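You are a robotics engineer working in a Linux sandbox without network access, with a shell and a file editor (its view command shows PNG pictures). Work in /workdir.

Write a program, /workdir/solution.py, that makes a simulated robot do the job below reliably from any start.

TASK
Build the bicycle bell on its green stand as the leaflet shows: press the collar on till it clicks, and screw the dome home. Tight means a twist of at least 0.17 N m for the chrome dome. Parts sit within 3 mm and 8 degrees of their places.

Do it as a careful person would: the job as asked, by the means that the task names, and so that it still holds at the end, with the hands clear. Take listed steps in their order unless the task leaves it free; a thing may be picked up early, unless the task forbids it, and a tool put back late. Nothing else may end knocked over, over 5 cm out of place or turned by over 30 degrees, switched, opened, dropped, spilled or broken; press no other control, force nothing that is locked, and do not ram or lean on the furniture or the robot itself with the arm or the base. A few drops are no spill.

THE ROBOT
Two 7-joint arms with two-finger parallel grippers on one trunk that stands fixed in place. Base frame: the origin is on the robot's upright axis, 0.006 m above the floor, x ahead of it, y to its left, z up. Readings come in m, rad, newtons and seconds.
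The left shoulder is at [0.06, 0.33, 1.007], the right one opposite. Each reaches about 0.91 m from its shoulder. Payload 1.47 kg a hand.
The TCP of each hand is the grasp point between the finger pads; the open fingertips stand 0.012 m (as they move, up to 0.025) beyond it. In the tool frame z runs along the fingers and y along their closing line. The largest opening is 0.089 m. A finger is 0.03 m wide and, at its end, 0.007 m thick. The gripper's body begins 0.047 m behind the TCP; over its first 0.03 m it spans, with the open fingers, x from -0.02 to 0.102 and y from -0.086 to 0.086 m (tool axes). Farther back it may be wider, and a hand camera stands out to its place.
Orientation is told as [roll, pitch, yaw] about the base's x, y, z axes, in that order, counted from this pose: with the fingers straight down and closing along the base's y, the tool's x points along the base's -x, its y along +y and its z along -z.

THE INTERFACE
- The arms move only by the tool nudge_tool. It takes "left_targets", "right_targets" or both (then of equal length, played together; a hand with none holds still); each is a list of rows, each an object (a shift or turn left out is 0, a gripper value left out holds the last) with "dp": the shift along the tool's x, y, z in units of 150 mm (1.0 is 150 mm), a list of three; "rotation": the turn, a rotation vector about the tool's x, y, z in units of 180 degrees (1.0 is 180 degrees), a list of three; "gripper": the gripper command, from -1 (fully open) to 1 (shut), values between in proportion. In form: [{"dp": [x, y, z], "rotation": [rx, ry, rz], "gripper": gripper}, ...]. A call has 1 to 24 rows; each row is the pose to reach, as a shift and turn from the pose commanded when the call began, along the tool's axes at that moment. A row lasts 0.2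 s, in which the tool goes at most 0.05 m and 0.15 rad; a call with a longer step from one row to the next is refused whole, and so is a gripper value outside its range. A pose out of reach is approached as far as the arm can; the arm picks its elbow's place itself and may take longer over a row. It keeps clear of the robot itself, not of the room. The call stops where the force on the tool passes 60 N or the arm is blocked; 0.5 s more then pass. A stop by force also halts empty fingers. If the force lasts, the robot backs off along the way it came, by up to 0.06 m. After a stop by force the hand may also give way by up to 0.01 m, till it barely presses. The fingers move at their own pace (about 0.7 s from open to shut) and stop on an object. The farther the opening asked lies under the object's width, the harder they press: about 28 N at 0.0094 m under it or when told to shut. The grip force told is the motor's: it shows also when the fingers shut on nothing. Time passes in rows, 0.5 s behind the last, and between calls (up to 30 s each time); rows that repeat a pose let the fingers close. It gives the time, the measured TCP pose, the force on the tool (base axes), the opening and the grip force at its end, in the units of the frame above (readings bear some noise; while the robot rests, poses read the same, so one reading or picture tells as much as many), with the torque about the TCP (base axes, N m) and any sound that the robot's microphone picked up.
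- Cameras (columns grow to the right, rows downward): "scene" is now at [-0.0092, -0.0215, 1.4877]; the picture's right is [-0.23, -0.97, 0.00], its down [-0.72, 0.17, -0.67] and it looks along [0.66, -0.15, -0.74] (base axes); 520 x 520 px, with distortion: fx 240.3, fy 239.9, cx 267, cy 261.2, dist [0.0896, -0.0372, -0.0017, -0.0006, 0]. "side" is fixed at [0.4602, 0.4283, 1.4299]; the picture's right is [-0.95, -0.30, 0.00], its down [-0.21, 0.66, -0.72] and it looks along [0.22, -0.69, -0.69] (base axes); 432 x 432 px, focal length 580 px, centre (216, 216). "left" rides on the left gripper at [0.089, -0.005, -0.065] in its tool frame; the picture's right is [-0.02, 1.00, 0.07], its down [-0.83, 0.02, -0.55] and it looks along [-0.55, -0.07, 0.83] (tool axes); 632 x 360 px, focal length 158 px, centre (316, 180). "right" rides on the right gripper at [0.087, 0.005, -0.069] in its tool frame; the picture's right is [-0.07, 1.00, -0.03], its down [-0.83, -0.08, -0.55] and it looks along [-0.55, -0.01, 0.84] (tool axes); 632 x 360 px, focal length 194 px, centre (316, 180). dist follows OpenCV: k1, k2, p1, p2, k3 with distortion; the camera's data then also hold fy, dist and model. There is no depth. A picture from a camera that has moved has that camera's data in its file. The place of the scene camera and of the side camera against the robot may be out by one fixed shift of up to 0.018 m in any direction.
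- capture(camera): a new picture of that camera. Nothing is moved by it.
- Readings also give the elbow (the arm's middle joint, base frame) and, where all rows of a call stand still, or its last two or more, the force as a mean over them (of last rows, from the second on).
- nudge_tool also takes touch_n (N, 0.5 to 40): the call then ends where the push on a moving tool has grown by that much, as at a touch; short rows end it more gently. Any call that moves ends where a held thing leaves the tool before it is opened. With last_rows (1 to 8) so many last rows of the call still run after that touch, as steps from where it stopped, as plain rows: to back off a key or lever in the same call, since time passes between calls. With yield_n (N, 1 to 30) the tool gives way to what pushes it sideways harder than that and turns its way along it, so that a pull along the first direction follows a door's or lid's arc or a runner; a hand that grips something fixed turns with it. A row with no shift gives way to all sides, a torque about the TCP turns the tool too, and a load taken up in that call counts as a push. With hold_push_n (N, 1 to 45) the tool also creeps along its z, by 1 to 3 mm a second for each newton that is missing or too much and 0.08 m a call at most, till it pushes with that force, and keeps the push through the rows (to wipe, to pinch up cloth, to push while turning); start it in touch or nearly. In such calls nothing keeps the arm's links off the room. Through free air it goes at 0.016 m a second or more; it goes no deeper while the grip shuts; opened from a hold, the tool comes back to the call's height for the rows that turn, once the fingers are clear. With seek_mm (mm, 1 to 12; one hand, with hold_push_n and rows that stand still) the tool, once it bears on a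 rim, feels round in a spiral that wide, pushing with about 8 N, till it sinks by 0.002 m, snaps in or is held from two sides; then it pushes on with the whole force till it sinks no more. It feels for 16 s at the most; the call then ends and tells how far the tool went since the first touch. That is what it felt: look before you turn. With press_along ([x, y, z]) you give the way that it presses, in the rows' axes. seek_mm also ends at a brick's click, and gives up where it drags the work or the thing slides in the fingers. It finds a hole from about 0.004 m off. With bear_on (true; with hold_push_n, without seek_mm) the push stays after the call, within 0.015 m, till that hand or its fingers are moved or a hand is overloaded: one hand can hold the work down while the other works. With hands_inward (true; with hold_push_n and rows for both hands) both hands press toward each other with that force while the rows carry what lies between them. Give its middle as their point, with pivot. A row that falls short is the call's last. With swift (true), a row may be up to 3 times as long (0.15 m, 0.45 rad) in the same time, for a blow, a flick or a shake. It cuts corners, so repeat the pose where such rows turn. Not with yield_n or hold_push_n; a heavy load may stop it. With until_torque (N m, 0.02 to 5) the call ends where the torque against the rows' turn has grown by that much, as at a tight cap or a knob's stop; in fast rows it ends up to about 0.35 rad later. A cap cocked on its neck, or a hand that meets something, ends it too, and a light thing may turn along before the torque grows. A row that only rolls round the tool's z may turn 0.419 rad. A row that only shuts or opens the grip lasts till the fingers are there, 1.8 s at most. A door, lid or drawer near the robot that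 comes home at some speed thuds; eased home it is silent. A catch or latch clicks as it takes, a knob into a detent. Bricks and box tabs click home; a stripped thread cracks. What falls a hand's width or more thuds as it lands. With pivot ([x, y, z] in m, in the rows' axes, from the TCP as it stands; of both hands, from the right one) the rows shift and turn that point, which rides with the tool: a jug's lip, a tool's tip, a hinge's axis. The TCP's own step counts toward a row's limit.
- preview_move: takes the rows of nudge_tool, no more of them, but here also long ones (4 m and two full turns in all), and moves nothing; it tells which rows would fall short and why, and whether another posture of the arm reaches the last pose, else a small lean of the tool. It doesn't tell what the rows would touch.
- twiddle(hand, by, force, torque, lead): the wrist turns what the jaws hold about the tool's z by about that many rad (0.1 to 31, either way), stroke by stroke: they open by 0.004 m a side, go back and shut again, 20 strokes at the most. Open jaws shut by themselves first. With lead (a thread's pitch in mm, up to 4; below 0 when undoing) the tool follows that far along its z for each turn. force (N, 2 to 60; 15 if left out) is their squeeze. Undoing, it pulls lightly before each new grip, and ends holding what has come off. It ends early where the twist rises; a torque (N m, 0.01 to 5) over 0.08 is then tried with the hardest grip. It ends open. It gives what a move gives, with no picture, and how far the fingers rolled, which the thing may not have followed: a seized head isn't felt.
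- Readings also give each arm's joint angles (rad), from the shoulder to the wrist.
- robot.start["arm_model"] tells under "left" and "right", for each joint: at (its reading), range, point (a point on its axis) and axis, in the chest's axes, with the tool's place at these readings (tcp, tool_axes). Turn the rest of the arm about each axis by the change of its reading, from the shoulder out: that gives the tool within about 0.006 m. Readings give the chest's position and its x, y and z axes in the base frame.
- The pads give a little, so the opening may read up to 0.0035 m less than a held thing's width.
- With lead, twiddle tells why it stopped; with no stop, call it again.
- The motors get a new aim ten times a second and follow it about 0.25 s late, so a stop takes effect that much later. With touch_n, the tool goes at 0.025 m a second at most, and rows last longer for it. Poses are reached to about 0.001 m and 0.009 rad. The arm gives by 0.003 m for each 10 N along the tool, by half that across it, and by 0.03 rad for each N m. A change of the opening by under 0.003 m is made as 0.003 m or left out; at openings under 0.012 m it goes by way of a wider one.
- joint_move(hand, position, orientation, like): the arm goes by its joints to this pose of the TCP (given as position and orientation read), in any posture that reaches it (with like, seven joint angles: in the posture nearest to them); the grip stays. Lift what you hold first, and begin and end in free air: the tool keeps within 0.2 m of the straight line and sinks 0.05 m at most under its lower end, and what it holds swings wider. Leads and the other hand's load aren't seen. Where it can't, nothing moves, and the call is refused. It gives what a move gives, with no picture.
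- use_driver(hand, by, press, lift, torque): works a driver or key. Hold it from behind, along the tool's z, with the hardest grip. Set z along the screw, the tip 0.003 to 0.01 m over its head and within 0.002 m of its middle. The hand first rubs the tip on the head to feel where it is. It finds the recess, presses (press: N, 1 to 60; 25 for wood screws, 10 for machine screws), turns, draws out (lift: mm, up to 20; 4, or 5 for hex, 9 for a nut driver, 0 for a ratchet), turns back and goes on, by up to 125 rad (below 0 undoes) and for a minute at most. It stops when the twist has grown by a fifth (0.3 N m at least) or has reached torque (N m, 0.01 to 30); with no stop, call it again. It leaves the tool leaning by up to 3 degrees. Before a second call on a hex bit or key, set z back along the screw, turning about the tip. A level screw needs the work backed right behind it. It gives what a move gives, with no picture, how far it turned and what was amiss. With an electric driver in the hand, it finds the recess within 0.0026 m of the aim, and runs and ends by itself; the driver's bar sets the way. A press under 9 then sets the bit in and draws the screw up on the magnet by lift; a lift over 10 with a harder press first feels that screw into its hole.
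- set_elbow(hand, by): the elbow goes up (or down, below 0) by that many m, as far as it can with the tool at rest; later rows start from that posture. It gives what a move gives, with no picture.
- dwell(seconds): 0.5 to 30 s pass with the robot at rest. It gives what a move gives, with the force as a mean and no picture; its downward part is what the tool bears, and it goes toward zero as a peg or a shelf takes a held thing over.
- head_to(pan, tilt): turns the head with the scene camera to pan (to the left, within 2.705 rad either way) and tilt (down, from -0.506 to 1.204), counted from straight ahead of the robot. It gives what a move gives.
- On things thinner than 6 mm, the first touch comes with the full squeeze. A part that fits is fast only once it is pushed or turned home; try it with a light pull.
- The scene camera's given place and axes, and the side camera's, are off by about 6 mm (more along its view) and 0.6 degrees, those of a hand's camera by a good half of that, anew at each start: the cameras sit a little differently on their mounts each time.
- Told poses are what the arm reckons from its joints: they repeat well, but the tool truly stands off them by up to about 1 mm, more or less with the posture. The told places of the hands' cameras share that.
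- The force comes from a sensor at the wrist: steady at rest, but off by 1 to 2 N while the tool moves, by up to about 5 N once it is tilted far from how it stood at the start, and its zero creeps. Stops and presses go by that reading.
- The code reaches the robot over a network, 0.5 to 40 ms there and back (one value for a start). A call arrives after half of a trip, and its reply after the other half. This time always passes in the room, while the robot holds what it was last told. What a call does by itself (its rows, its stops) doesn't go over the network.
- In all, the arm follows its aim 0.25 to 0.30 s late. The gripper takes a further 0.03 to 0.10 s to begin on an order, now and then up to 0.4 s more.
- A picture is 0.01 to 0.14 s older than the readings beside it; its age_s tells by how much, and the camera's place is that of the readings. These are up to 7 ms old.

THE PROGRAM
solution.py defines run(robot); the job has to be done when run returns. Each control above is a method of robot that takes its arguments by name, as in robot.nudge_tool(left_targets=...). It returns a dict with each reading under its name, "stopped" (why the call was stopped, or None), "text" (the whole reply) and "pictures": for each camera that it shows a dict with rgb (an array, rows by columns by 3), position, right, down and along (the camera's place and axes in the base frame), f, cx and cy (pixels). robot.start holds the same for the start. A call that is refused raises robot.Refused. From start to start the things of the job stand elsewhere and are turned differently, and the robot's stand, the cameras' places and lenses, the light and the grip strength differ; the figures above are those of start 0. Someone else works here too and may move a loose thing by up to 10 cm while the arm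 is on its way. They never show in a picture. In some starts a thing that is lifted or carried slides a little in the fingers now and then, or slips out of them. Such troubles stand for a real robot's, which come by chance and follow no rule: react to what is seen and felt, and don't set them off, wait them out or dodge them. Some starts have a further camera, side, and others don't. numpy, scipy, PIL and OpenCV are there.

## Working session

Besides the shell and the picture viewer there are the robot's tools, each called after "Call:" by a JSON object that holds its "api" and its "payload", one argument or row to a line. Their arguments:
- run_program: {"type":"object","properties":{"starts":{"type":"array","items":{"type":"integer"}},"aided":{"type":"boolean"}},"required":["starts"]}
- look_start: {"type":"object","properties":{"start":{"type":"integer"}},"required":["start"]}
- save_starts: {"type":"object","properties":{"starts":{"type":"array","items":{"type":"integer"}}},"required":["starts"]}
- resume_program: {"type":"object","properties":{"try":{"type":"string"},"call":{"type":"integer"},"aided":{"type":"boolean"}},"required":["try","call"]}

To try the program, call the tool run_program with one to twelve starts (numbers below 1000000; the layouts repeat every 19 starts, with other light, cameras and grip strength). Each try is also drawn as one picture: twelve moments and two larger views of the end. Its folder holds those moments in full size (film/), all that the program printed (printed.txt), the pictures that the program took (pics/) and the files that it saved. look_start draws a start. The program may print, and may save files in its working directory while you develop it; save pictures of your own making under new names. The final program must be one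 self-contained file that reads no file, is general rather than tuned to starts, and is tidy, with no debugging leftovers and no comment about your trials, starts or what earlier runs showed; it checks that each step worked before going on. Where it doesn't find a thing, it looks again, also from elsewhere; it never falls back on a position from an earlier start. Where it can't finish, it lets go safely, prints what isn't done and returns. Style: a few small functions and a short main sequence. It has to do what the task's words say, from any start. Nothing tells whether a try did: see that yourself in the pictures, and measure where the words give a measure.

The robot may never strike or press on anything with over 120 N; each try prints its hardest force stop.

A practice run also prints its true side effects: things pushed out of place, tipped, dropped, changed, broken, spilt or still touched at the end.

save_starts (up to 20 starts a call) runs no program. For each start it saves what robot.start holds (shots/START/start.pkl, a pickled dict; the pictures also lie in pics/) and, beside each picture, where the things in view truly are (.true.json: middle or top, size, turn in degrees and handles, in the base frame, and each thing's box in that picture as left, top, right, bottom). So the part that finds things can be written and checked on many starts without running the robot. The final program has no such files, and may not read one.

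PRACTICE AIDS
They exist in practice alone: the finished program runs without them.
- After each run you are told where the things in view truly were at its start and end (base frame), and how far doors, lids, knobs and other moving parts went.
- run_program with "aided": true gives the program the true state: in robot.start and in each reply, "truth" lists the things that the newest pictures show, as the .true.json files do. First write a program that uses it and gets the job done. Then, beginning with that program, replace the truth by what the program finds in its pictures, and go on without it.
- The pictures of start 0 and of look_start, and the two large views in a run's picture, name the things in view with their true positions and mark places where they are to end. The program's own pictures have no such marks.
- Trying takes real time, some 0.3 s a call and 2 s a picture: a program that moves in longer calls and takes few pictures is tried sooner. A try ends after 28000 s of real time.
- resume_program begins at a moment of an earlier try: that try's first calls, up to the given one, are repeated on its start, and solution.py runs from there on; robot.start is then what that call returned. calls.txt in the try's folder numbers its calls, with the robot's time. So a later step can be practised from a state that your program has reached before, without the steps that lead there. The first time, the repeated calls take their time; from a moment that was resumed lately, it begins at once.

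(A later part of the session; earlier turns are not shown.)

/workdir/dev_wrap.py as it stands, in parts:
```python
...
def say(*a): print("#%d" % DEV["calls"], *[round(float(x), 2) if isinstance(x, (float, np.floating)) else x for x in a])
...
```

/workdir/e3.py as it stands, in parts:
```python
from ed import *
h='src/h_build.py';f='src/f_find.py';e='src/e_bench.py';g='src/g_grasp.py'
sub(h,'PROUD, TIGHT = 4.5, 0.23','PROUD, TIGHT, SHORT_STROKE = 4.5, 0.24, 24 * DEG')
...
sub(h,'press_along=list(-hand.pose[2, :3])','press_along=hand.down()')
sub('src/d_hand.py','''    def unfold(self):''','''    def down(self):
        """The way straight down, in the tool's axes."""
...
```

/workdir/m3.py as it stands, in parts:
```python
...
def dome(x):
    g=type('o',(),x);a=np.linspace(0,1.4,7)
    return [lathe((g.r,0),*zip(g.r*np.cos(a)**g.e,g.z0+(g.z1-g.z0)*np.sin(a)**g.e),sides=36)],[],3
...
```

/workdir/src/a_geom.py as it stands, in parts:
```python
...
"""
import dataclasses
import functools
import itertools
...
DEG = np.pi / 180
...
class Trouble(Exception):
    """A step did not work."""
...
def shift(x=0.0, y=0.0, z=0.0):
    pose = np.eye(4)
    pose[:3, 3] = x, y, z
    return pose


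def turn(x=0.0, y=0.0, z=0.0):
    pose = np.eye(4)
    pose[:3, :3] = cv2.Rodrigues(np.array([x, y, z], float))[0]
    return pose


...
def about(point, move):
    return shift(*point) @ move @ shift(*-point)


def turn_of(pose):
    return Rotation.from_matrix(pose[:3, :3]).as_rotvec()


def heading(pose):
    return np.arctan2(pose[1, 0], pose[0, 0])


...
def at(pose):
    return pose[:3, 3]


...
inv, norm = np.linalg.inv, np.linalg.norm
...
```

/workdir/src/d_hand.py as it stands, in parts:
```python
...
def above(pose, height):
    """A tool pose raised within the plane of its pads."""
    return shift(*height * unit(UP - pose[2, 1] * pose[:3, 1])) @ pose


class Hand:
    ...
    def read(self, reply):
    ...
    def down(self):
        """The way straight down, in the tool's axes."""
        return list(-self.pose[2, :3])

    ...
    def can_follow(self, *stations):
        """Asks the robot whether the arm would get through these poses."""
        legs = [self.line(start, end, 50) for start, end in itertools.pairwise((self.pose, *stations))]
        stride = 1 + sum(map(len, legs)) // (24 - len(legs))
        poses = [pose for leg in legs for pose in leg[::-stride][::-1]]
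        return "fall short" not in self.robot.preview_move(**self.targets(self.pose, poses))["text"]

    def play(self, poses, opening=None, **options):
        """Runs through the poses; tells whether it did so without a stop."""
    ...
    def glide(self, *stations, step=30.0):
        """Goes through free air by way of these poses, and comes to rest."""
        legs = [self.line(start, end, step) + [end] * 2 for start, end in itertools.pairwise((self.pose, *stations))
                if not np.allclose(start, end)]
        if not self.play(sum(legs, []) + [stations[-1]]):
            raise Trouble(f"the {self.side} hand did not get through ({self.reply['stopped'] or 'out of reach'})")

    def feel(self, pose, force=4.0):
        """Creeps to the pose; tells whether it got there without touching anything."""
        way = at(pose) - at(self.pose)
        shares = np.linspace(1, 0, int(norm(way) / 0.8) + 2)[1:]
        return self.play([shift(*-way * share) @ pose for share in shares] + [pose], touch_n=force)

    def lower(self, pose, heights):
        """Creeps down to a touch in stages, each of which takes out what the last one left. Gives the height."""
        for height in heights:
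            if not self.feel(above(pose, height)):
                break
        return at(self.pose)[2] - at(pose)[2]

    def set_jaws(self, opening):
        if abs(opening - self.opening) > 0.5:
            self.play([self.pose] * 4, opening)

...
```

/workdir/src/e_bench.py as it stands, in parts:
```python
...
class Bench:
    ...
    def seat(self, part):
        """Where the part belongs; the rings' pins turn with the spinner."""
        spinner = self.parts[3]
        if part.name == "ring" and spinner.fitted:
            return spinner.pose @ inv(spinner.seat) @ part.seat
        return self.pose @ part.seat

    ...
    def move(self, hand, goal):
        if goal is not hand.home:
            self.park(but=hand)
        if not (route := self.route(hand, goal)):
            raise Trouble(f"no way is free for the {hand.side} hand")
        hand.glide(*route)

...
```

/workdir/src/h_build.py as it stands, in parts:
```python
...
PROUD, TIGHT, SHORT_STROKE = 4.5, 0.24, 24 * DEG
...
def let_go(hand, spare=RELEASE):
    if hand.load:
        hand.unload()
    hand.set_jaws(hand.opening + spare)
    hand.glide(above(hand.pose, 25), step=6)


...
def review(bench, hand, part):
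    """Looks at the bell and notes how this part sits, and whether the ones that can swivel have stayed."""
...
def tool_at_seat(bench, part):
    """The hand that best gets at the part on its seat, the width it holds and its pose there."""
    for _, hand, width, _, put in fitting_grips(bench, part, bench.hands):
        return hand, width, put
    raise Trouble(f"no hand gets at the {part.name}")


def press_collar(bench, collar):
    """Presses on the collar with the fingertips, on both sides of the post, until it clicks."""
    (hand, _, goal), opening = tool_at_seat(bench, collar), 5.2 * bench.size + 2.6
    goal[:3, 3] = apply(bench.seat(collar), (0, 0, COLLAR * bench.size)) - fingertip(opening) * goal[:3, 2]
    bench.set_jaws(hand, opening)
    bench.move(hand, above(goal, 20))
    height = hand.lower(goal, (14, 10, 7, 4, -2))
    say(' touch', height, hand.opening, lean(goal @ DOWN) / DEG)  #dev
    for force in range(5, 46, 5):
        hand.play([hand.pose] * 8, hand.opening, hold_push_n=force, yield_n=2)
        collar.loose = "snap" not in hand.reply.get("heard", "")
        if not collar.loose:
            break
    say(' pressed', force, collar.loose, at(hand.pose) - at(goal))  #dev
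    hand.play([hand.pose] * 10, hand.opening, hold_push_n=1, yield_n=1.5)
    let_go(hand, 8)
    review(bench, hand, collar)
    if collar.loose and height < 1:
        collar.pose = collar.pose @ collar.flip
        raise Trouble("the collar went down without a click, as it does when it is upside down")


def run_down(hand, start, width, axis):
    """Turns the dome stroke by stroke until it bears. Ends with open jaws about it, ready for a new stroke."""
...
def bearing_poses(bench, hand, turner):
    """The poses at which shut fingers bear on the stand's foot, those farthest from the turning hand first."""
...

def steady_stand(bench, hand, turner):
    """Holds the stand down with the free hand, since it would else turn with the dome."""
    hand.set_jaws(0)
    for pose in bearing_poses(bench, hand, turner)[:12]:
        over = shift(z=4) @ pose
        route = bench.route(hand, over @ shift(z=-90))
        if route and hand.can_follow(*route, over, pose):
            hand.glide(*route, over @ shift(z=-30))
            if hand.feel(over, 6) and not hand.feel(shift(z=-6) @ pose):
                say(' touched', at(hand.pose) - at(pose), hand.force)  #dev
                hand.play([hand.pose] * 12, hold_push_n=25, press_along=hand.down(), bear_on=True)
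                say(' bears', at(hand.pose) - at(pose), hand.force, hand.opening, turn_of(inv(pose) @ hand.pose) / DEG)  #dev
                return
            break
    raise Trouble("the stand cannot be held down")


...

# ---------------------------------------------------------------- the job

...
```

```bash
cd /workdir && cat src/e_bench.py; cat mk.sh lg.sh st.py; cat dev_wrap.py; grep -v '^BLOB\|^blob' /tmp/x.py | cut -c1-200 | tail -30
```

```text
# ---------------------------------------------------------------- the bench

CLEAR = 10.0


class Ground:
    """The heights of the table, the boards and the bell, where a part may lie."""

    def __init__(self, bench):
        self.origin = bench.board_pose @ shift(-320, -150, -bench.size * BOARD_THICKNESS)
        self.points = apply(self.origin, plane((0, 740, 2), (0, 270, 2), 0))
        flat, far = self.points.reshape(-1, 3), 1e7
        supports = bench.things()[1:3] + [(part.shape, part.pose) for part in bench.parts if part.fitted]
        flat[:, 2] += far * np.max([shape.exits(apply(inv(pose), flat), far * UP) for shape, pose in supports], 0)

    def under(self, points):
        cells = (apply(inv(self.origin), points)[..., :2] / 2).round().astype(int)
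        return self.points[cells[..., 1].clip(0, len(self.points) - 1), cells[..., 0].clip(0, len(self.points[0]) - 1), 2]


class Bench:
    """What is known of the work place, and the ways of the hands through it."""

    def __init__(self, robot):
        self.robot = robot
        self.hands = [Hand(robot, side) for side in ("left", "right")]
        between_hands = np.mean([at(hand.pose)[1] for hand in self.hands])
        self.set_kit(shift(690, between_hands, 755) @ turn(z=-np.pi / 2), 1.0)

    def set_kit(self, pose, size):
        self.pose, self.board_pose, self.size = pose, pose, size
        self.stand, self.parts = stand_shape(size), kit_parts(size)
        self.set_next_edge(-250)
        for hand, side in zip(self.hands, (1, -1)):
            hand.home = shift(*apply(pose, (-320 * side, -150, 305))) @ turn(z=-side * np.pi / 2) @ DOWN

    def set_next_edge(self, edge):
        self.next_edge = edge
        self.boards, self.surroundings = boards_shape(self.size, edge), surroundings_shape(self.size, edge)
        self.ground = Ground(self)

    def seat(self, part):
        """Where the part belongs; the rings' pins turn with the spinner."""
        spinner = self.parts[3]
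        if part.name == "ring" and spinner.fitted:
            return spinner.pose @ inv(spinner.seat) @ part.seat
        return self.pose @ part.seat

    def pegs(self, part):
        return [self.board_pose @ shift(*self.size * np.array(peg[1:4])) for peg in PEGS if peg[0] == part.name]

    def things(self, but=None):
        """Shapes and poses of the surroundings, the boards, the stand and the parts at rest."""
        away = [but] + [hand.load for hand in self.hands]
        if but and but.name == "spinner":
            away += [part for part in self.parts if part.name == "ring" and part.fitted]
        return [(self.surroundings, self.board_pose), (self.boards, self.board_pose), (self.stand, self.pose),
                *[(part.shape, part.pose) for part in self.parts if not part.lost and part not in away]]

    def room(self, hand, pose):
        """The room about a hand and its load, if it stood at this pose."""
        others = [(hand_shape(round(other.opening)), other.pose) for other in self.hands if other is not hand]
        room = gap(hand_shape(round(hand.opening)), pose, self.things() + others)
        return gap(hand.load.shape, pose @ hand.grip, self.things(), room) if hand.load else room

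    def passable(self, hand, stations, room=CLEAR):
        return all(hand.reaches(pose, -4) and self.room(hand, pose) > room
                   for leg in itertools.pairwise(stations) for pose in hand.line(*leg, 12))

    def clear_over(self, hand, pose, height=0.0):
        """The lowest pose over this one that has room all round, and at least this height over the board."""
        lowest = max(at(pose)[2], at(self.pose)[2] + height)
        poses = [hand.raised(pose, z) for z in lowest + np.arange(0, 200, 5)]
        return next((pose for pose in poses if self.room(hand, pose) > CLEAR + 1), poses[-1])

    def crossings(self, hand, start, end):
        """Ways between two clear poses. Those for a load keep it low, and beside the bell rather than over it."""
        way = at(end) - at(start)
        if hand.load and way[2] > 20:
            for short in (60, 85, 110):
                near = shift(*-way[:2] * min(1, short / (norm(way[:2]) + 1))) @ end
                yield [start, shift(z=-way[2]) @ near, near, end]
        yield [start, end]
        if hand.load:
            line = hand.line(start, end)
            halfway = line[len(line) // 2]
            for aside in (60, -60, 80):
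                yield [start, shift(*(apply(self.pose, (0, aside, 0)) - at(halfway))[:2]) @ halfway, end]

    def route(self, hand, goal):
        """A free way: straight, or else up, across and down. None if there is none."""
        if not hand.load and self.passable(hand, [hand.pose, goal]):
            return [goal]
        leaving, arriving = (min(1, self.room(hand, pose) - 0.7) for pose in (hand.pose, goal))
        for height in (55, 70, 85, 105, 130, 160, 200, 260):
            start, end = (self.clear_over(hand, pose, height) for pose in (hand.pose, goal))
            if self.passable(hand, [hand.pose, start], leaving) and self.passable(hand, [end, goal], max(arriving, 0)):
                for crossing in self.crossings(hand, start, end):
                    if self.passable(hand, crossing):
                        return crossing + [goal]
        return None

    def move(self, hand, goal):
        if goal is not hand.home:
            self.park(but=hand)
        if not (route := self.route(hand, goal)):
            raise Trouble(f"no way is free for the {hand.side} hand")
        hand.glide(*route)

    def park(self, but=None):
        for hand in self.hands:
            if hand is not but and norm(at(hand.pose) - at(hand.home)) > 10:
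                self.move(hand, hand.home)

    def set_jaws(self, hand, opening):
        """Sets empty jaws, after rising as far as they need for room."""
        sweep = [hand_shape(width) for width in {round(width) for width in np.linspace(opening, hand.opening, 8)}]
        for height in range(0, 150, 15):
            pose = hand.raised(hand.pose, at(hand.pose)[2] + height)
            if all(gap(shape, pose, self.things()) > 8 for shape in sweep):
                break
        if height:
            hand.glide(pose)
        hand.set_jaws(opening)

    def viewpoint(self, hand, target, distance, roll, pitch=0):
        """The best pose with this roll from which the hand's camera sees the target, or None."""
        outward = turn(z=np.arctan2(*(target - hand.shoulder)[1::-1]))
        choices = itertools.product((0, 20, 45, 80, 130), (0, 12, 24, 36), (20, 35, 8))
        for farther, tilt, dip in sorted(choices, key=lambda c: c[0] + c[1] + abs(c[2] - 20)):
            sight = apply(turn(y=-dip * DEG), (0, 0, distance + farther))
            pose = (shift(*target) @ outward @ turn(y=-tilt * DEG) @ turn(z=roll + np.pi) @ turn(y=pitch * DEG)
                    @ DOWN @ shift(*-at(hand.mount) - sight))
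            eye = apply(pose, at(hand.mount))
            hidden = (shape.hides(apply(inv(place), [target + 8 * UP]), apply(inv(place), eye))[0]
                      for shape, place in self.things()[:3] if norm((target - at(self.pose))[:2]) > 30)
            high = at(pose)[2] > at(self.pose)[2] + 42
            if high and hand.reaches(pose, 6) and self.room(hand, pose) > CLEAR + 3 and not any(hidden):
                return pose
        return None

    def look_from(self, hand, pose):
        """A list with the picture from this pose, or an empty one if there is no way to it."""
        if pose is None or not self.route(hand, pose):
            return []
        self.move(hand, pose)
        return [hand.look()]

    def inspect(self, target, distance=115, count=3, hands=None):
        """Pictures of a place from different sides."""
        hand = min(hands or self.hands, key=lambda hand: (not hand.load, norm(target - hand.shoulder)))
        if not hand.load:
            self.set_jaws(hand, OPEN)
        poses = [self.viewpoint(hand, target, distance, roll) for roll in np.linspace(-2.3, 2.3, 11)]
        poses = [pose for pose in poses if pose is not None]
        sights = np.array([apply(pose, at(hand.mount)) - target for pose in poses]).reshape(-1, 3)
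        costs, views = norm(sights, axis=1), []
        for _ in poses:
            best = np.argmin(costs + [6 * abs(hand.wrist(pose)[1] - hand.wrist(hand.pose)[1]) for pose in poses])
            views += self.look_from(hand, poses[best])
            costs += 200 * (0.6 - norm(unit(sights) - unit(sights[best]), axis=1)).clip(0)
            if len(views) == count:
                break
        if not views:
            raise Trouble("a place cannot be seen")
        return views
#!/bin/bash
# mk.sh [extra.py] : dev build
cd /workdir; cat src/[a-y]_*.py $1 dev_wrap.py > solution.py; python3 -c "import ast;ast.parse(open('solution.py').read())"
#!/bin/bash
# lg.sh RUN START [from to]
awk -v a=${3:-0} -v b=${4:-99999} '{n=$1; sub("#","",n); if (n+0>=a && n+0<=b || n+0==0) print}' /workdir/runs/$(printf %03d $1)_start$2/full.txt | sed -E "s/ +/ /g; s/\[ /[/g; s/hand would fall short': 'row [0-9, ]*//; s/\(1 is at the shoulder\)//; s/; another posture.*//; s/stopped in row ([0-9]+) \((left|right) hand\)/row \1/; s/the force on the tool changed by as much as was asked; the/touch/" | cut -c1-${W:-210}
# python3 st.py RUN START call > state snippet for resumed tries
import sys,pickle,glob,base64,numpy as np
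L=pickle.load(open(f'/workdir/runs/{int(sys.argv[1]):03d}_start{sys.argv[2]}/log.pkl','rb'))
from lib import views,learn_backdrops
b,W=views(sys.argv[1],sys.argv[2]);n=[v.n for v in W if 'survey' in v.tag][0];b.pose=W[n].r['stand'];learn_backdrops(b,W[:n])
s=dict(L['start']);s.pop('truth',0);s['pictures']={k:{a:b for a,b in p.items() if a!='rgb'} for k,p in s['pictures'].items()}
V=[v for v in L['views'] if v['call']<=int(sys.argv[3])+1][-1];N=([v for v in L['views'] if v['call']>V['call']] or [V])[0]
d=dict(start=s,errors=L['errors'],stand=V['stand'],board=V['board'],size=L['size'],parts=N['parts'],fitted=V['fitted'],edge=V['edge'],back=[(h.backdrops,h.bell) for h in b.hands])
print(f'''
import base64,pickle
def restore(robot):
    d=pickle.loads(base64.b64decode({base64.b64encode(pickle.dumps(d))!r}))
    robot.start=d['start'];b=Bench(robot);b.set_kit(d['stand'],d['size']);b.board_pose=d['board']
    for h,e,k in zip(b.hands,d['errors'],d['back']): h.mount_error,h.arm_error=e;h.backdrops,h.bell=k;h.rest()
    for p,T,f in zip(b.parts,d['parts'],d['fitted']): p.pose=np.eye(4) if T is None else T;p.lost=T is None;p.fitted=f;p.loose=p.loose and not f
    b.set_next_edge(d['edge'])
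    return b
''')


# ---- development wrapper
import pickle, traceback, sys
np.set_printoptions(precision=2, suppress=True, linewidth=200)
LOG = []
DEV = {"calls": 0, "truth": {}, "bench": None}
class Spy:
    def __init__(s, robot):
        s._r = robot; s.start = robot.start; s.Refused = robot.Refused; s.note(robot.start)
    def note(s, r):
        if r.get("truth"):
            names = {t["name"] for t in r["truth"]}
            for n in names:
                new = [t for t in r["truth"] if t["name"] == n]
                if len(new) >= len(DEV["truth"].get(n, [])): DEV["truth"][n] = new
        DEV["last"] = r
    def __getattr__(s, name):
        def call(**kw):
            DEV["calls"] += 1
            r = getattr(s._r, name)(**kw); s.note(r)
            extra = {k: v for k, v in r.items() if k not in s.start and k not in ("truth", "pictures", "text", "stopped") and "mean" not in k and "joints allow" not in k and "stopped in" not in k}
            if name != "capture" and "every row" not in r["text"] and (extra or r.get("stopped")): print("   #%d" % DEV["calls"], name, (r.get("stopped") or "")[:90], str(extra)[:400], [np.round(r.get(k + "_joint angles", []), 1) for k in ("left", "right") if k + "_targets" in kw and "short" in str(extra) + str(r.get("stopped"))] or "")
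            return r
        return call
def say(*a): print("#%d" % DEV["calls"], *[round(float(x), 2) if isinstance(x, (float, np.floating)) else x for x in a])
NAMES={'lever':'thumb lever','spring':'lever spring','cog':'cog','spinner':'spinner','ring':'striker ring','collar':'collar','dome':'chrome dome'}
def check(part, pose=None):
    pose = part.pose if pose is None else pose
    if pose is None: return "none"
    s = "%s lean %.0f" % (apply(inv(DEV["bench"].board_pose), at(pose)).round(1), lean(pose) / DEG)
    T = DEV["truth"].get(NAMES[part.name]); m = apply(pose, part.shape.middle)
    if not T: return s
    t = min(T, key=lambda t: norm(1000 * np.array(t["centre"]) - m))
    return s + " | true d %s tilt %s" % ((1000 * np.array(t["centre"]) - m).round(1), t["tilt"])
_look = Hand.look
def look(self):
    v = _look(self); b = DEV["bench"]; r = DEV["last"]
    pic = dict(r["pictures"][self.side]); pic["rgb"] = cv2.imencode(".png", pic["rgb"])[1]
    v.n = len(LOG)
    LOG.append(dict(call=DEV["calls"], tag="/".join(f.name for f in traceback.extract_stack()[-6:-1]), side=self.side, pic=pic, w=self.opening, truth=r.get("truth"),
                    stand=b.pose, board=b.board_pose, size=b.size, parts=[None if p.lost else p.pose for p in b.parts], fitted=[p.fitted for p in b.parts], edge=b.next_edge, joints=self.reply[self.side + "_joint angles"], load=b.parts.index(self.load) if self.load else None, grip=self.grip,
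                    told_mount=self.told_mount, errors=[(h.mount_error, h.arm_error) for h in b.hands]))
    return v
Hand.look = look
_init = Bench.__init__
def init(self, robot): DEV["bench"] = self; _init(self, robot)
Bench.__init__ = init
_run = run
def run(robot):
    import io; out = sys.stdout; sys.stdout = buf = io.StringIO()
    try: _run(Spy(robot))
    except Exception: traceback.print_exc(file=sys.stdout)
    finally:
        sys.stdout = out; text = buf.getvalue(); open("full.txt", "w").write(text)
        print("\n".join(l[:200] for l in text.splitlines() if any(w in l for w in ("Trouble", "Error", "Not done", "built")))[-500:])
        b = DEV["bench"]
        pickle.dump(dict(views=LOG, start=dict(b.robot.start), truth=DEV["truth"], errors=[(h.mount_error, h.arm_error) for h in b.hands], stand=b.pose, board=b.board_pose, size=b.size), open("log.pkl", "wb"))

import base64,pickle
def restore(robot):
    d=pickle.loads(base64.b64decode(b'gASVfCEAAAAAAAB9lCiMBXN0YXJ0lH2UKIwHc3RvcHBlZJROjAR0ZXh0lFjYAgAAdDogMC4wCmxlZnRfcG9zaXRpb246IFswLjQyMzEsIDAuMTg5MiwgMS4wNjg3XQpsZWZ0X29yaWVudGF0aW9uOiBbMC4wLCAwLj
    robot.start=d['start'];b=Bench(robot);b.set_kit(d['stand'],d['size']);b.board_pose=d['board']
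    for h,e,k in zip(b.hands,d['errors'],d['back']): h.mount_error,h.arm_error=e;h.backdrops,h.bell=k;h.rest()
    for p,T,f in zip(b.parts,d['parts'],d['fitted']): p.pose=np.eye(4) if T is None else T;p.lost=T is None;p.fitted=f;p.loose=p.loose and not f
    b.set_next_edge(d['edge'])
    return b

def run(robot):
    bench=restore(robot);hand=bench.hands[1]
    hand.set_jaws(70);hand.glide(above(hand.pose,25));d=bench.parts[7];d.pose=bench.seat(d)@shift(z=.5)
    screw_dome(bench,d);print('loose',d.loose);clear_hands(bench)
```

Call:
{"api": "resume_program", "payload": {
  "try": "runs/022_start1",
  "call": 660,
  "aided": true
}}

```text
start 1: the program ran to its end; ended at 1526 s after 112 calls; force stops 0; side effects: bell dome is still touched; picture: runs/023_start1/film.png
truly, at the start (base frame, m): thumb lever middle [0.602, 0.049, 0.755], turned -29.0 degrees; lever spring middle [0.752, 0.052, 0.758], turned 93.0 degrees; cog middle [0.664, 0.061, 0.764], turned 42.0 degrees; spinner middle [0.579, -0.052, 0.752], turned -103.0 degrees; chrome dome middle [0.675, -0.282, 0.753], turned 89.0 degrees; black lock nut middle [0.643, 0.298, 0.762], turned -93.0 degrees; bell base middle [0.697, -0.024, 0.798], turned -93.0 degrees; lock washer middle [0.637, 0.351, 0.763], turned -93.0 degrees; bicycle bell board middle [0.694, -0.024, 0.754], turned -93.0 degrees; hub cone middle [0.701, 0.294, 0.763], turned -93.0 degrees; snap ring middle [0.696, 0.366, 0.763], turned -93.0 degrees
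truly, at the end (base frame, m): thumb lever middle [0.661, -0.012, 0.826], turned -92.0 degrees; lever spring middle [0.664, -0.019, 0.821], turned 114.0 degrees; cog middle [0.682, -0.035, 0.82], turned 41.0 degrees; spinner middle [0.682, -0.022, 0.825], turned -94.0 degrees; chrome dome middle [0.682, -0.022, 0.834], turned -27.0 degrees; bell base middle [0.681, -0.022, 0.798], turned -91.0 degrees; bicycle bell board middle [0.694, -0.027, 0.754], turned -94.0 degrees; leaflet middle [0.908, 0.027, 0.871], turned -94.0 degrees; black lock nut middle [0.643, 0.298, 0.762], turned -93.0 degrees; hub cone middle [0.701, 0.294, 0.763], turned -93.0 degrees; driver middle [0.77, 0.3, 0.764], turned -93.0 degrees; lock washer middle [0.637, 0.351, 0.763], turned -93.0 degrees; snap ring middle [0.696, 0.366, 0.763], turned -93.0 degrees; ball cage middle [0.777, 0.377, 0.756], turned -93.0 degrees
    raise Trouble(f"the {self.side} hand did not get through ({self.reply['stopped'] or 'out of reach'})")
<run_path>.Trouble: the left hand did not get through (out of reach)
```

```bash
cd /workdir && W=260 ./lg.sh 23 1
```

```text
#11 stroke 844.96 [1.5 0.3 3.8] 0.0 -90.27
 #16 nudge_tool row 9: the torque grew by the amount asked; the commanded pose is {} 
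#16 stroke 846.26 [1.5 1. 2.1] -50.0 -46.9
#20 bearing [(24, (-32, 15, 62, -80)), (22, (0, 15, 62, -80)), (21, (32, 0, 62, -80)), (21, (0, 0, 62, -80))]
 #26 nudge_tool row 10: touch {} 
#26 touched [0.22 -0.51 0.35] [-0.7 -0.6 0.8]
 #27 nudge_tool {'left_still pressing with': 25} 
#27 bears [4.22 -3.01 -0.65] [-7.3 2.4 24.5] 0.0 [1.96 -0.12 0.25]
 #28 nudge_tool {'left_still pressing with': 25} 
 #29 nudge_tool {'left_still pressing with': 25} 
#29 twist 110.1 [5.2 -1.8 0.5] -11.41 [0.48 -2. 93.95]
 #30 nudge_tool row 18: the torque grew by the amount asked; the commanded pose is {'left_still pressing with': 25} 
#30 twist -55.68 [2.5 0.4 0.4] -19.2 [-0.02 -1.5 93.85]
 #31 nudge_tool row 4: the torque grew by the amount asked; the commanded pose is {'left_still pressing with': 25} 
#31 twist -24.56 [3.2 0.8 0.5] -19.78 [0.08 -1.5 93.85]
 #32 nudge_tool row 3: the torque grew by the amount asked; the commanded pose is {'left_still pressing with': 25} 
#32 twist -64.86 [3.3 0.5 0.4] -20.47 [-0.12 -1.4 93.95]
 #33 nudge_tool {'left_still pressing with': 25} 
#33 twist 163.91 [2.8 1.4 0.5] -23.39 [-0.02 -1.2 94.05]
 #34 nudge_tool {'left_still pressing with': 25} 
 #35 nudge_tool {'left_still pressing with': 25} 
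 #36 nudge_tool {'left_still pressing with': 25} 
 #37 nudge_tool row 5: the torque grew by the amount asked; the commanded pose is {'left_still pressing with': 25} 
#37 twist 34.77 [4.3 0.8 0.7] -1.6 [0.88 -3.1 93.55]
 #38 nudge_tool row 4: the torque grew by the amount asked; the commanded pose is {'left_still pressing with': 25} 
#38 twist -37.94 [3.4 0.5 0.4] -1.89 [0.88 -3.2 93.65]
 #39 nudge_tool row 4: the torque grew by the amount asked; the commanded pose is {'left_still pressing with': 25} 
#39 twist 45.05 [4.1 1. 0.4] -2.41 [0.78 -3.3 93.65]
 #40 nudge_tool row 4: the torque grew by the amount asked; the commanded pose is {'left_still pressing with': 25} 
#40 twist -7.9 [3.2 0.7 0.4] -2.69 [0.68 -3.4 93.65]
 #41 nudge_tool row 4: the torque grew by the amount asked; the commanded pose is {'left_still pressing with': 25} 
#41 twist -54.85 [3.8 1.9 0.5] -3.27 [0.58 -3.5 93.65]
 #42 nudge_tool row 4: the torque grew by the amount asked; the commanded pose is {'left_still pressing with': 25} 
#42 twist 11.96 [3.2 0.9 0.4] -3.49 [0.38 -3.4 93.65]
 #43 nudge_tool row 3: the torque grew by the amount asked; the commanded pose is {'left_still pressing with': 25} 
#43 twist -3.1 [-1. -0.9 0.3] -3.67 [0.38 -3.5 93.65]
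 #44 nudge_tool row 4: the torque grew by the amount asked; the commanded pose is {'left_still pressing with': 25} 
#44 twist -57.68 [3.2 1. 0.3] -4.07 [0.38 -3.5 93.65]
 #45 nudge_tool row 4: the torque grew by the amount asked; the commanded pose is {'left_still pressing with': 25} 
#45 twist 84.96 [4. 0.8 0.6] -4.41 [-0.22 -3.6 93.45]
 #46 nudge_tool row 3: the torque grew by the amount asked; the commanded pose is {'left_still pressing with': 25} 
#46 twist 42.27 [3.3 1.1 0.5] -4.41 [-0.32 -3.6 93.55]
 #47 nudge_tool row 3: the torque grew by the amount asked; the commanded pose is {'left_still pressing with': 25} 
#47 twist 64.3 [3.8 1.2 0.5] -4.41 [-0.42 -3.7 93.55]
 #48 nudge_tool row 3: the torque grew by the amount asked; the commanded pose is {'left_still pressing with': 25} 
#48 twist 145.98 [4.4 2. 0.6] -4.47 [-0.52 -3.7 93.55]
 #49 nudge_tool {'left_still pressing with': 25} 
 #50 nudge_tool {'left_still pressing with': 25} 
 #51 nudge_tool {'left_still pressing with': 25} 
 #52 nudge_tool row 5: the torque grew by the amount asked; the commanded pose is {'left_still pressing with': 25} 
#52 twist 2.6 [2.7 1.1 0.4] -1.72 [1.48 -4. 93.95]
 #53 nudge_tool row 5: the torque grew by the amount asked; the commanded pose is {'left_still pressing with': 25} 
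#53 twist -24.16 [3.5 1.3 0.4] -2.69 [1.28 -4. 93.95]
 #54 nudge_tool row 4: the torque grew by the amount asked; the commanded pose is {'left_still pressing with': 25} 
#54 twist -33.12 [3.7 1.3 0.6] -2.98 [1.18 -4.1 93.95]
 #55 nudge_tool row 4: the torque grew by the amount asked; the commanded pose is {'left_still pressing with': 25} 
#55 twist 77.85 [3.9 1.2 0.4] -3.5 [1.08 -4.2 93.85]
 #56 nudge_tool row 3: the torque grew by the amount asked; the commanded pose is {'left_still pressing with': 25} 
#56 twist 28.35 [4. 1. 0.3] -3.67 [0.98 -4.3 93.85]
 #57 nudge_tool row 3: the torque grew by the amount asked; the commanded pose is {'left_still pressing with': 25} 
#57 twist -45.28 [3.2 0.9 0.6] -4.07 [0.88 -4.3 93.95]
 #58 nudge_tool row 4: the torque grew by the amount asked; the commanded pose is {'left_still pressing with': 25} 
#58 twist 21.11 [4.8 1. -0.4] -4.47 [0.78 -4.2 93.95]
 #59 nudge_tool row 4: the torque grew by the amount asked; the commanded pose is {'left_still pressing with': 25} 
#59 twist 50.79 [4.8 0.8 -0.2] -4.98 [0.58 -4.2 93.95]
 #60 nudge_tool row 3: the torque grew by the amount asked; the commanded pose is {'left_still pressing with': 25} 
#60 twist 19.31 [4.6 1. -0.3] -5.21 [0.28 -4.1 93.95]
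 #61 nudge_tool row 3: the torque grew by the amount asked; the commanded pose is {'left_still pressing with': 25} 
#61 twist 23.75 [3.2 0.5 0.6] -5.28 [0.28 -4.2 93.95]
 #62 nudge_tool row 3: the torque grew by the amount asked; the commanded pose is {'left_still pressing with': 25} 
#62 twist 73.25 [3.1 0.2 0.7] -5.4 [0.28 -4.2 93.85]
 #63 nudge_tool row 3: the torque grew by the amount asked; the commanded pose is {'left_still pressing with': 25} 
#63 twist 160.64 [4.8 1.1 -0.9] -5.63 [0.28 -4.2 94.15]
 #64 nudge_tool {'left_still pressing with': 25} 
 #65 nudge_tool {'left_still pressing with': 25} 
 #66 nudge_tool {'left_still pressing with': 25} 
 #67 nudge_tool row 6: the torque grew by the amount asked; the commanded pose is {'left_still pressing with': 25} 
#67 twist -56.53 [3.1 0.6 -1. ] -2.29 [1.18 -4.3 94.25]
 #68 nudge_tool row 5: the torque grew by the amount asked; the commanded pose is {'left_still pressing with': 25} 
#68 twist -13.58 [3.6 0.9 -1.1] -3.5 [0.88 -4.5 94.25]
 #69 nudge_tool row 4: the torque grew by the amount asked; the commanded pose is {'left_still pressing with': 25} 
#69 twist -60.47 [4.3 1.3 -1.3] -4.24 [0.58 -4.5 94.25]
 #70 nudge_tool row 5: the torque grew by the amount asked; the commanded pose is {'left_still pressing with': 25} 
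#70 twist 4.8 [3.4 0.4 -0.3] -5.28 [0.18 -4.5 94.35]
 #71 nudge_tool row 3: the torque grew by the amount asked; the commanded pose is {'left_still pressing with': 25} 
#71 twist 6.61 [3.8 1. -0.9] -5.28 [0.08 -4.5 94.25]
 #72 nudge_tool row 3: the torque grew by the amount asked; the commanded pose is {'left_still pressing with': 25} 
#72 twist 43.91 [3.2 1.1 -0.7] -5.8 [-0.22 -4.6 94.25]
 #73 nudge_tool row 4: the torque grew by the amount asked; the commanded pose is {'left_still pressing with': 25} 
#73 twist -6.34 [3.1 0.1 -0.1] -5.97 [-0.32 -4.6 94.25]
 #74 nudge_tool row 4: the torque grew by the amount asked; the commanded pose is {'left_still pressing with': 25} 
#74 twist -12.06 [4.2 1.3 -1. ] -6.37 [-0.62 -4.6 94.35]
 #75 nudge_tool row 4: the torque grew by the amount asked; the commanded pose is {'left_still pressing with': 25} 
#75 twist -16.1 [3.2 0.7 -1.1] -6.71 [-0.82 -4.7 94.45]
 #76 nudge_tool row 4: the torque grew by the amount asked; the commanded pose is {'left_still pressing with': 25} 
#76 twist -27.07 [2.8 0.2 -0.5] -6.89 [-1.12 -4.9 94.55]
 #77 nudge_tool row 3: the torque grew by the amount asked; the commanded pose is {'left_still pressing with': 25} 
#77 twist 26.62 [3.6 0.4 -0.7] -7.0 [-1.12 -4.9 94.55]
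 #78 nudge_tool row 3: the torque grew by the amount asked; the commanded pose is {'left_still pressing with': 25} 
#78 twist -49.36 [2.1 -0.5 -0.1] -7.12 [-1.42 -5. 94.45]
 #79 nudge_tool {'left_still pressing with': 25} 
 #80 nudge_tool {'left_still pressing with': 25} 
 #81 nudge_tool {'left_still pressing with': 25} 
 #82 nudge_tool row 6: the torque grew by the amount asked; the commanded pose is {'left_still pressing with': 25} 
#82 twist 43.17 [3.1 -0.5 -0.5] -2.41 [1.78 -4.9 94.15]
 #83 nudge_tool row 4: the torque grew by the amount asked; the commanded pose is {'left_still pressing with': 25} 
#83 twist 61.0 [2.7 -0.7 0. ] -3.09 [1.58 -4.9 94.25]
 #84 nudge_tool row 6: the torque grew by the amount asked; the commanded pose is {'left_still pressing with': 25} 
#84 twist 39.58 [4. 0.6 -0.6] -4.7 [1.18 -5. 94.35]
 #85 nudge_tool row 4: the torque grew by the amount asked; the commanded pose is {'left_still pressing with': 25} 
#85 twist 46.63 [3.4 0.7 -0.5] -5.1 [1.08 -5. 94.25]
 #86 nudge_tool row 4: the torque grew by the amount asked; the commanded pose is {'left_still pressing with': 25} 
#86 twist -1.92 [3.7 0.8 -0.7] -5.63 [0.88 -5. 94.35]
 #87 nudge_tool row 4: the torque grew by the amount asked; the commanded pose is {'left_still pressing with': 25} 
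#87 twist 43.75 [3. 0.3 0.1] -6.08 [0.58 -4.9 94.25]
 #88 nudge_tool row 4: the torque grew by the amount asked; the commanded pose is {'left_still pressing with': 25} 
#88 twist 110.88 [4.4 2.3 -1.3] -6.2 [0.38 -4.8 94.35]
 #89 nudge_tool row 3: the torque grew by the amount asked; the commanded pose is {'left_still pressing with': 25} 
#89 twist 133.57 [3. -0.1 -0.1] -6.08 [0.08 -4.9 94.35]
 #90 nudge_tool row 2: the torque grew by the amount asked; the commanded pose is {'left_still pressing with': 25} 
#90 twist 9.18 [2.1 -0.6 0.2] -6.31 [-0.02 -4.9 94.45]
 #91 nudge_tool row 3: the torque grew by the amount asked; the commanded pose is {'left_still pressing with': 25} 
#91 twist 101.66 [4.6 1.8 -1.1] -6.2 [-0.12 -5. 94.45]
 #92 nudge_tool row 3: the torque grew by the amount asked; the commanded pose is {'left_still pressing with': 25} 
#92 twist 45.39 [3.3 1. -0.8] -6.37 [-0.32 -5.1 94.45]
 #93 nudge_tool row 3: the torque grew by the amount asked; the commanded pose is {'left_still pressing with': 25} 
#93 twist 30.44 [2.3 0.4 -0.6] -6.37 [-0.42 -5.1 94.45]
 #94 nudge_tool {'left_still pressing with': 25} 
 #95 nudge_tool {'left_still pressing with': 25} 
 #96 nudge_tool {'left_still pressing with': 25} 
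 #97 nudge_tool row 9: the torque grew by the amount asked; the commanded pose is {'left_still pressing with': 25} 
#97 twist -42.49 [0.1 -1. 0.8] -3.21 [1.68 -5. 94.65]
 #98 nudge_tool row 6: the torque grew by the amount asked; the commanded pose is {'left_still pressing with': 25} 
#98 twist 48.24 [3.7 0.9 -0.6] -4.87 [1.58 -4.9 94.65]
 #99 nudge_tool row 3: the torque grew by the amount asked; the commanded pose is {'left_still pressing with': 25} 
#99 twist -13.71 [3.3 0.8 -0.5] -5.17 [1.38 -5. 94.65]
 #100 nudge_tool row 4: the torque grew by the amount asked; the commanded pose is {'left_still pressing with': 25} 
#100 twist 42.22 [4.4 1.2 -1.1] -5.68 [1.28 -5. 94.75]
 #101 nudge_tool row 4: the torque grew by the amount asked; the commanded pose is {'left_still pressing with': 25} 
#101 twist 4.46 [3.1 0.6 -0.7] -6.08 [0.98 -4.9 94.75]
 #102 nudge_tool row 4: the torque grew by the amount asked; the commanded pose is {'left_still pressing with': 25} 
#102 twist 48.68 [3.9 1. -0.9] -6.08 [0.88 -4.9 94.75]
 #103 nudge_tool row 3: the torque grew by the amount asked; the commanded pose is {'left_still pressing with': 25} 
#103 twist -2.26 [3.9 0.7 0. ] -6.37 [0.48 -4.8 94.85]
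 #104 nudge_tool row 4: the torque grew by the amount asked; the commanded pose is {'left_still pressing with': 25} 
#104 twist -39.17 [2.4 0.8 -0.4] -6.71 [0.48 -4.9 94.95]
 #105 nudge_tool row 7: the torque grew by the amount asked; the commanded pose is {'left_still pressing with': 25} 
#105 twist 126.89 [3.4 1.3 -1.6] -8.32 [-0.12 -5.4 94.95]
 #106 nudge_tool row 2: the torque grew by the amount asked; the commanded pose is {'left_still pressing with': 25} 
#106 twist 41.27 [4.3 1.7 -1.6] -8.2 [-0.12 -5.3 95.05]
 #107 nudge_tool row 3: the torque grew by the amount asked; the commanded pose is {'left_still pressing with': 25} 
#107 twist -5.56 [2.9 -0.3 1.1] -8.32 [-0.32 -5.4 95.15]
 #108 nudge_tool row 4: the torque grew by the amount asked; the commanded pose is {'left_still pressing with': 25} 
#108 twist 77.95 [1.6 -1.5 0.5] -8.49 [-0.42 -5.4 95.05]
 #109 nudge_tool {'left_still pressing with': 25} 
 #110 nudge_tool {'left_still pressing with': 25} 
 #111 dwell {'left_still pressing with': 25} 
Traceback (most recent call last):
 File "solution.py", line 1683, in run
 try: _run(Spy(robot))
 ~~~~^^^^^^^^^^^^
 File "solution.py", line 1631, in run
 screw_dome(bench,d);print('loose',d.loose);clear_hands(bench)
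 ~~~~~~~~~~^^^^^^^^^
 File "solution.py", line 1542, in screw_dome
 back_off(helper)
 ~~~~~~~~^^^^^^^^
 File "solution.py", line 1505, in back_off
 hand.glide(over, over @ shift(z=-90), step=10)
 ~~~~~~~~~~^^^^^^^^^^^^^^^^^^^^^^^^^^^^^^^^^^^^
 File "solution.py", line 552, in glide
 raise Trouble(f"the {self.side} hand did not get through ({self.reply['stopped'] or 'out of reach'})")
<run_path>.Trouble: the left hand did not get through (out of reach)
```

View /workdir/runs/023_start1/film.png

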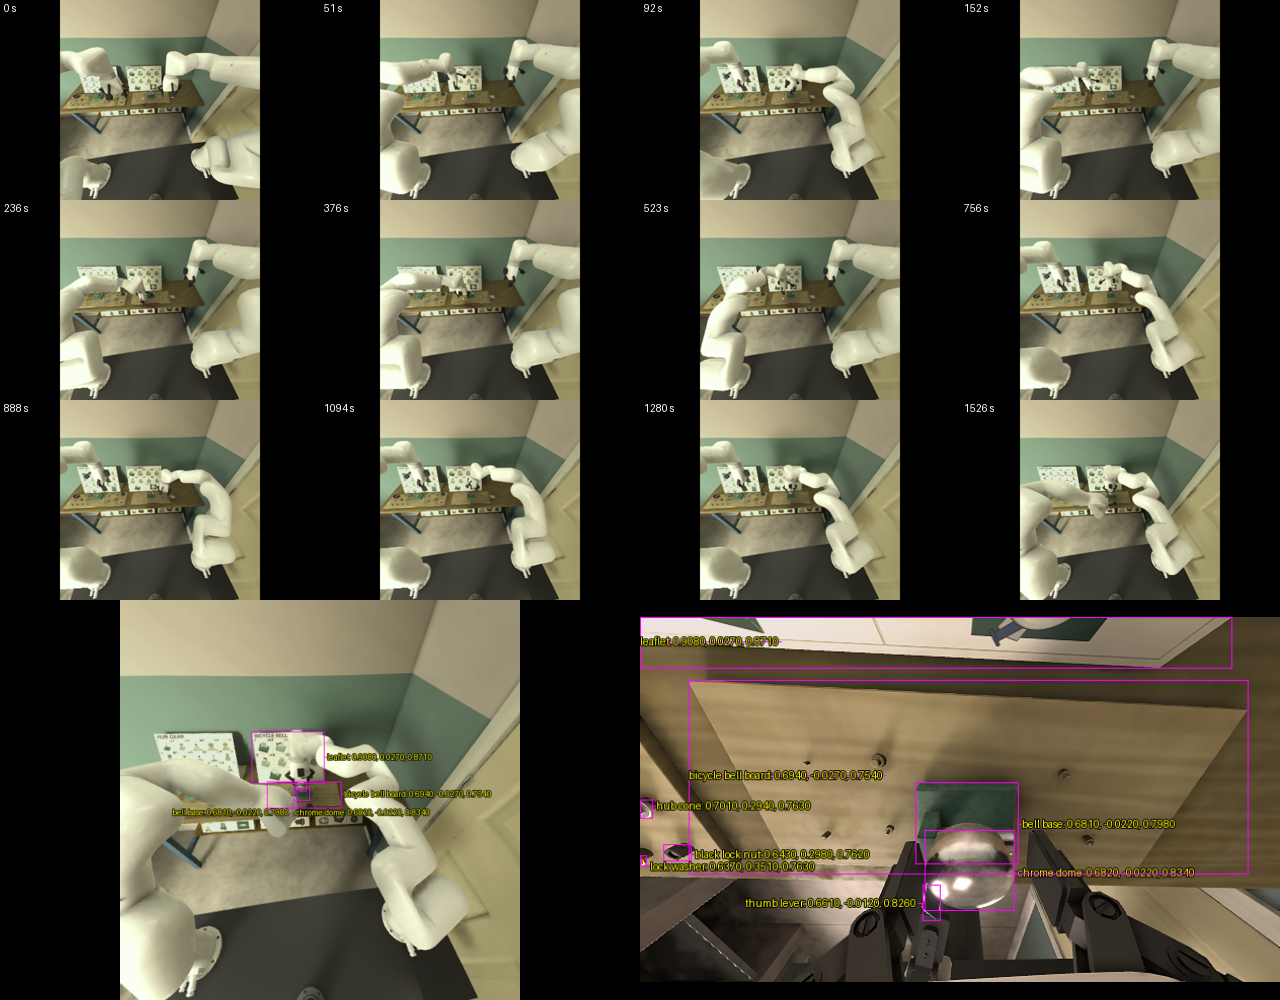

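```bash
cd /workdir && ls runs/023_start1 runs/023_start1/film; tail -5 runs/023_start1/calls.txt | cut -c1-700; grep -n "torque grew" runs/023_start1/calls.txt | head -2 | cut -c1-700; W=200 ./lg.sh 22 1 640 700
```

```text
runs/023_start1:
calls.txt
film
film.png
full.txt
log.pkl
printed.txt
solution.py

runs/023_start1/film:
00_0s.png
01_51s.png
02_92s.png
03_152s.png
04_236s.png
05_376s.png
06_523s.png
07_756s.png
08_888s.png
09_1094s.png
10_1280s.png
11_1526s.png
768 1518.4 s nudge_tool
769 1520.0 s nudge_tool
770 1521.5 s nudge_tool
771 1522.5 s dwell
772 1526.1 s nudge_tool
Trouble: the jaws did not close on the lever as they should
Trouble: the jaws did not close on the lever as they should
Trouble: the jaws did not close on the lever as they should
#640 stroke 844.96 [3.2 2.9 3.2] 0.0 -90.15
#645 stroke 845.26 [1.6 0.3 4. ] 0.0 -89.98
#650 stroke 845.56 [3.6 -1.1 3.1] 0.0 -90.09
#655 stroke 845.66 [4.4 1.3 3.1] 0.0 -89.87
#660 stroke 845.96 [0.4 0.5 5.3] 0.0 -89.58
#665 stroke 845.86 [3.6 1.1 2.1] -30.0 -89.98
 #670 nudge_tool row 9: the torque grew by the amount asked; the commanded pose is {} 
#670 stroke 845.36 [2.1 0.8 0.6] -90.0 -51.25
#676 twist 99.33 [0. -0.8 6.5] 0.09 [0.22 -0.03 92.75]
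#677 twist 109.3 [-0.8 -0.8 7.7] -4.67 [0.22 -0.03 92.75]
#678 twist 179.55 [-0.7 -0.6 7.6] -9.77 [0.12 0.17 92.75]
#679 twist 179.55 [-0.3 0. 7.3] -14.59 [0.42 0.17 92.65]
#680 twist 149.52 [-1.9 -0.5 7.8] -19.92 [0.62 0.17 92.65]
#681 twist 189.71 [0.7 0.2 6. ] -24.5 [0.62 -0.13 92.65]
#682 twist 209.74 [-0.2 0.4 7.4] -29.31 [0.42 0.37 92.65]
#683 twist 179.59 [-0.2 0.1 7.1] -32.29 [0.32 0.27 92.55]
#684 twist 169.12 [0.3 -0.8 7.3] -37.33 [0.52 -0.13 92.55]
#685 twist 109.06 [-2. -0.6 7.7] -42.2 [0.32 -0.13 92.55]
#686 twist 149.3 [1.6 0.1 7.1] -47.42 [0.72 0.17 92.55]
#687 twist 129.21 [-1.3 -0.6 7.9] -52.23 [0.42 -0.03 92.45]
#688 twist 159.37 [2. 0.8 6.6] -57.22 [0.52 0.27 92.45]
#689 twist 149.67 [2. 0.7 6.9] -62.43 [1.02 0.27 92.45]
#690 twist 149.46 [0.2 -0.2 7.2] -67.18 [0.52 -0.33 92.45]
#691 twist 132.55 [3.5 0.7 7. ] -72.28 [0.72 -0.73 92.45]
Trouble: the stand is not where it was
Trouble: the stand is not where it was
The bell is built.
```

```bash
cd /workdir && cat ed.py && python3 - <<'EOF'
import re
p='src/h_build.py';s=open(p).read()
a=s.index('def steady_stand');b=s.index('# ---------------------------------------------------------------- the job')
s=s[:a]+'''@contextlib.contextmanager
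def holding_stand(bench, hand, turner):
    """Has the free hand hold the stand down, which would else turn with the dome."""
    hand.set_jaws(0)
    for pose in bearing_poses(bench, hand, turner)[:12]:
        over = shift(z=4) @ pose
        route = bench.route(hand, over @ shift(z=-90))
        if route and hand.can_follow(*route, over, pose):
            break
    else:
        raise Trouble("no hand gets at the stand's foot")
    hand.glide(*route, over @ shift(z=-30))
    try:
        if not hand.feel(over, 6) or hand.feel(shift(z=-6) @ pose):
            raise Trouble("the fingers did not come to bear on the stand's foot")
        hand.press(15, bear_on=True)
        say(' bears', at(hand.pose) - at(pose), hand.force, hand.opening, turn_of(inv(pose) @ hand.pose) / DEG)  #dev
        yield
    finally:
        hand.press(1)
        say(' eased', at(hand.pose) - at(pose), hand.force, hand.opening, turn_of(inv(pose) @ hand.pose) / DEG)  #dev
        hand.glide(shift(z=5) @ hand.pose)
        say(' up', at(hand.pose) - at(pose), hand.force)  #dev
        hand.glide(route[-1], step=10)


def tighten(hand, width, axis):
    """Twists the dome on by ever smaller steps; tells whether the twist felt at the wrist has come up to tight."""
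    start = hand.pose
    for _ in range(3):
        slack, twist, turned = hand.twist(axis), 0, 0
        hand.set_jaws(0)
        while twist < TIGHT and turned < SHORT_STROKE:
            step = np.interp(twist, (0, TIGHT), (4, 1)) * DEG
            hand.play([about(axis, turn(z=-step * share)) @ hand.pose for share in (0.5, 1, 1)])
            twist, turned = hand.twist(axis) - slack, turned + step
            say(' twist', twist * 1000, hand.force, heading(hand.pose @ inv(start)) / DEG, at(hand.pose) - axis)  #dev
        hand.set_jaws(width + 8)
        if twist >= TIGHT:
            return True
        hand.glide(start)
    return False


def screw_dome(bench, dome):
    (hand, width, start), axis = tool_at_seat(bench, dome), at(bench.pose)
    start = shift(z=at(dome.pose)[2] - at(bench.seat(dome))[2]) @ start
    bench.set_jaws(hand, width + 10)
    bench.move(hand, above(start, 25))
    if hand.lower(start, (12, 4, 0)) > 2:
        raise Trouble("the fingers did not get down to the dome")
    run_down(hand, start, width, axis)
    with holding_stand(bench, next(other for other in bench.hands if other is not hand), hand):
        dome.loose = not tighten(hand, width, axis)
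    let_go(hand, 0)
    review(bench, hand, dome)


'''+s[b:]
s=s.replace("hand.play([hand.pose] * 8, hand.opening, hold_push_n=force, yield_n=2)","hand.press(force, yield_n=2)")
s=s.replace("hand.play([hand.pose] * 10, hand.opening, hold_push_n=1, yield_n=1.5)","hand.press(1, yield_n=1.5)")
open(p,'w').write(s)
p='src/d_hand.py';s=open(p).read()
s=s.replace('''    def set_jaws(self, opening):
''','''    def press(self, force, **options):
        """Pushes straight down with this force."""
        self.play([self.pose] * 10, self.opening, hold_push_n=force, press_along=self.down(), **options)

    def set_jaws(self, opening):
''')
open(p,'w').write(s)
p='src/a_geom.py';s=open(p).read()
s=s.replace("import dataclasses\n","import contextlib\nimport dataclasses\n")
open(p,'w').write(s)
EOF
./mk.sh /tmp/x.py
```

```text
def sub(f,a,b):
    s=open(f).read(); assert a in s,(f,a); open(f,'w').write(s.replace(a,b))
def between(f,a,b,new):
    s=open(f).read(); i=s.index(a); j=s.index(b,i) if b else len(s); open(f,'w').write(s[:i]+new+s[j:])
```

Call:
{"api": "resume_program", "payload": {
  "try": "runs/022_start1",
  "call": 660,
  "aided": true
}}

```text
start 1: the program ran to its end; ended at 1468 s after 64 calls; force stops 0; side effects: none; picture: runs/024_start1/film.png
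truly, at the start (base frame, m): thumb lever middle [0.602, 0.049, 0.755], turned -29.0 degrees; lever spring middle [0.752, 0.052, 0.758], turned 93.0 degrees; cog middle [0.664, 0.061, 0.764], turned 42.0 degrees; spinner middle [0.579, -0.052, 0.752], turned -103.0 degrees; chrome dome middle [0.675, -0.282, 0.753], turned 89.0 degrees; black lock nut middle [0.643, 0.298, 0.762], turned -93.0 degrees; bell base middle [0.697, -0.024, 0.798], turned -93.0 degrees; lock washer middle [0.637, 0.351, 0.763], turned -93.0 degrees; bicycle bell board middle [0.694, -0.024, 0.754], turned -93.0 degrees; hub cone middle [0.701, 0.294, 0.763], turned -93.0 degrees; snap ring middle [0.696, 0.366, 0.763], turned -93.0 degrees
truly, at the end (base frame, m): thumb lever middle [0.679, -0.017, 0.826], turned -96.0 degrees; chrome dome middle [0.7, -0.029, 0.834], turned -32.0 degrees; black lock nut middle [0.643, 0.298, 0.762], turned -93.0 degrees; lock washer middle [0.637, 0.351, 0.763], turned -93.0 degrees; hub cone middle [0.701, 0.294, 0.763], turned -93.0 degrees; snap ring middle [0.696, 0.366, 0.763], turned -93.0 degrees; hub sprocket middle [0.684, 0.453, 0.762], turned -93.0 degrees; driver middle [0.77, 0.3, 0.764], turned -93.0 degrees; ball cage middle [0.777, 0.377, 0.756], turned -93.0 degrees; ball ring middle [0.779, 0.459, 0.76], turned -93.0 degrees; axle stand middle [0.755, 0.557, 0.813], turned -93.0 degrees; hub gear board middle [0.727, 0.555, 0.755], turned -93.0 degrees
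```

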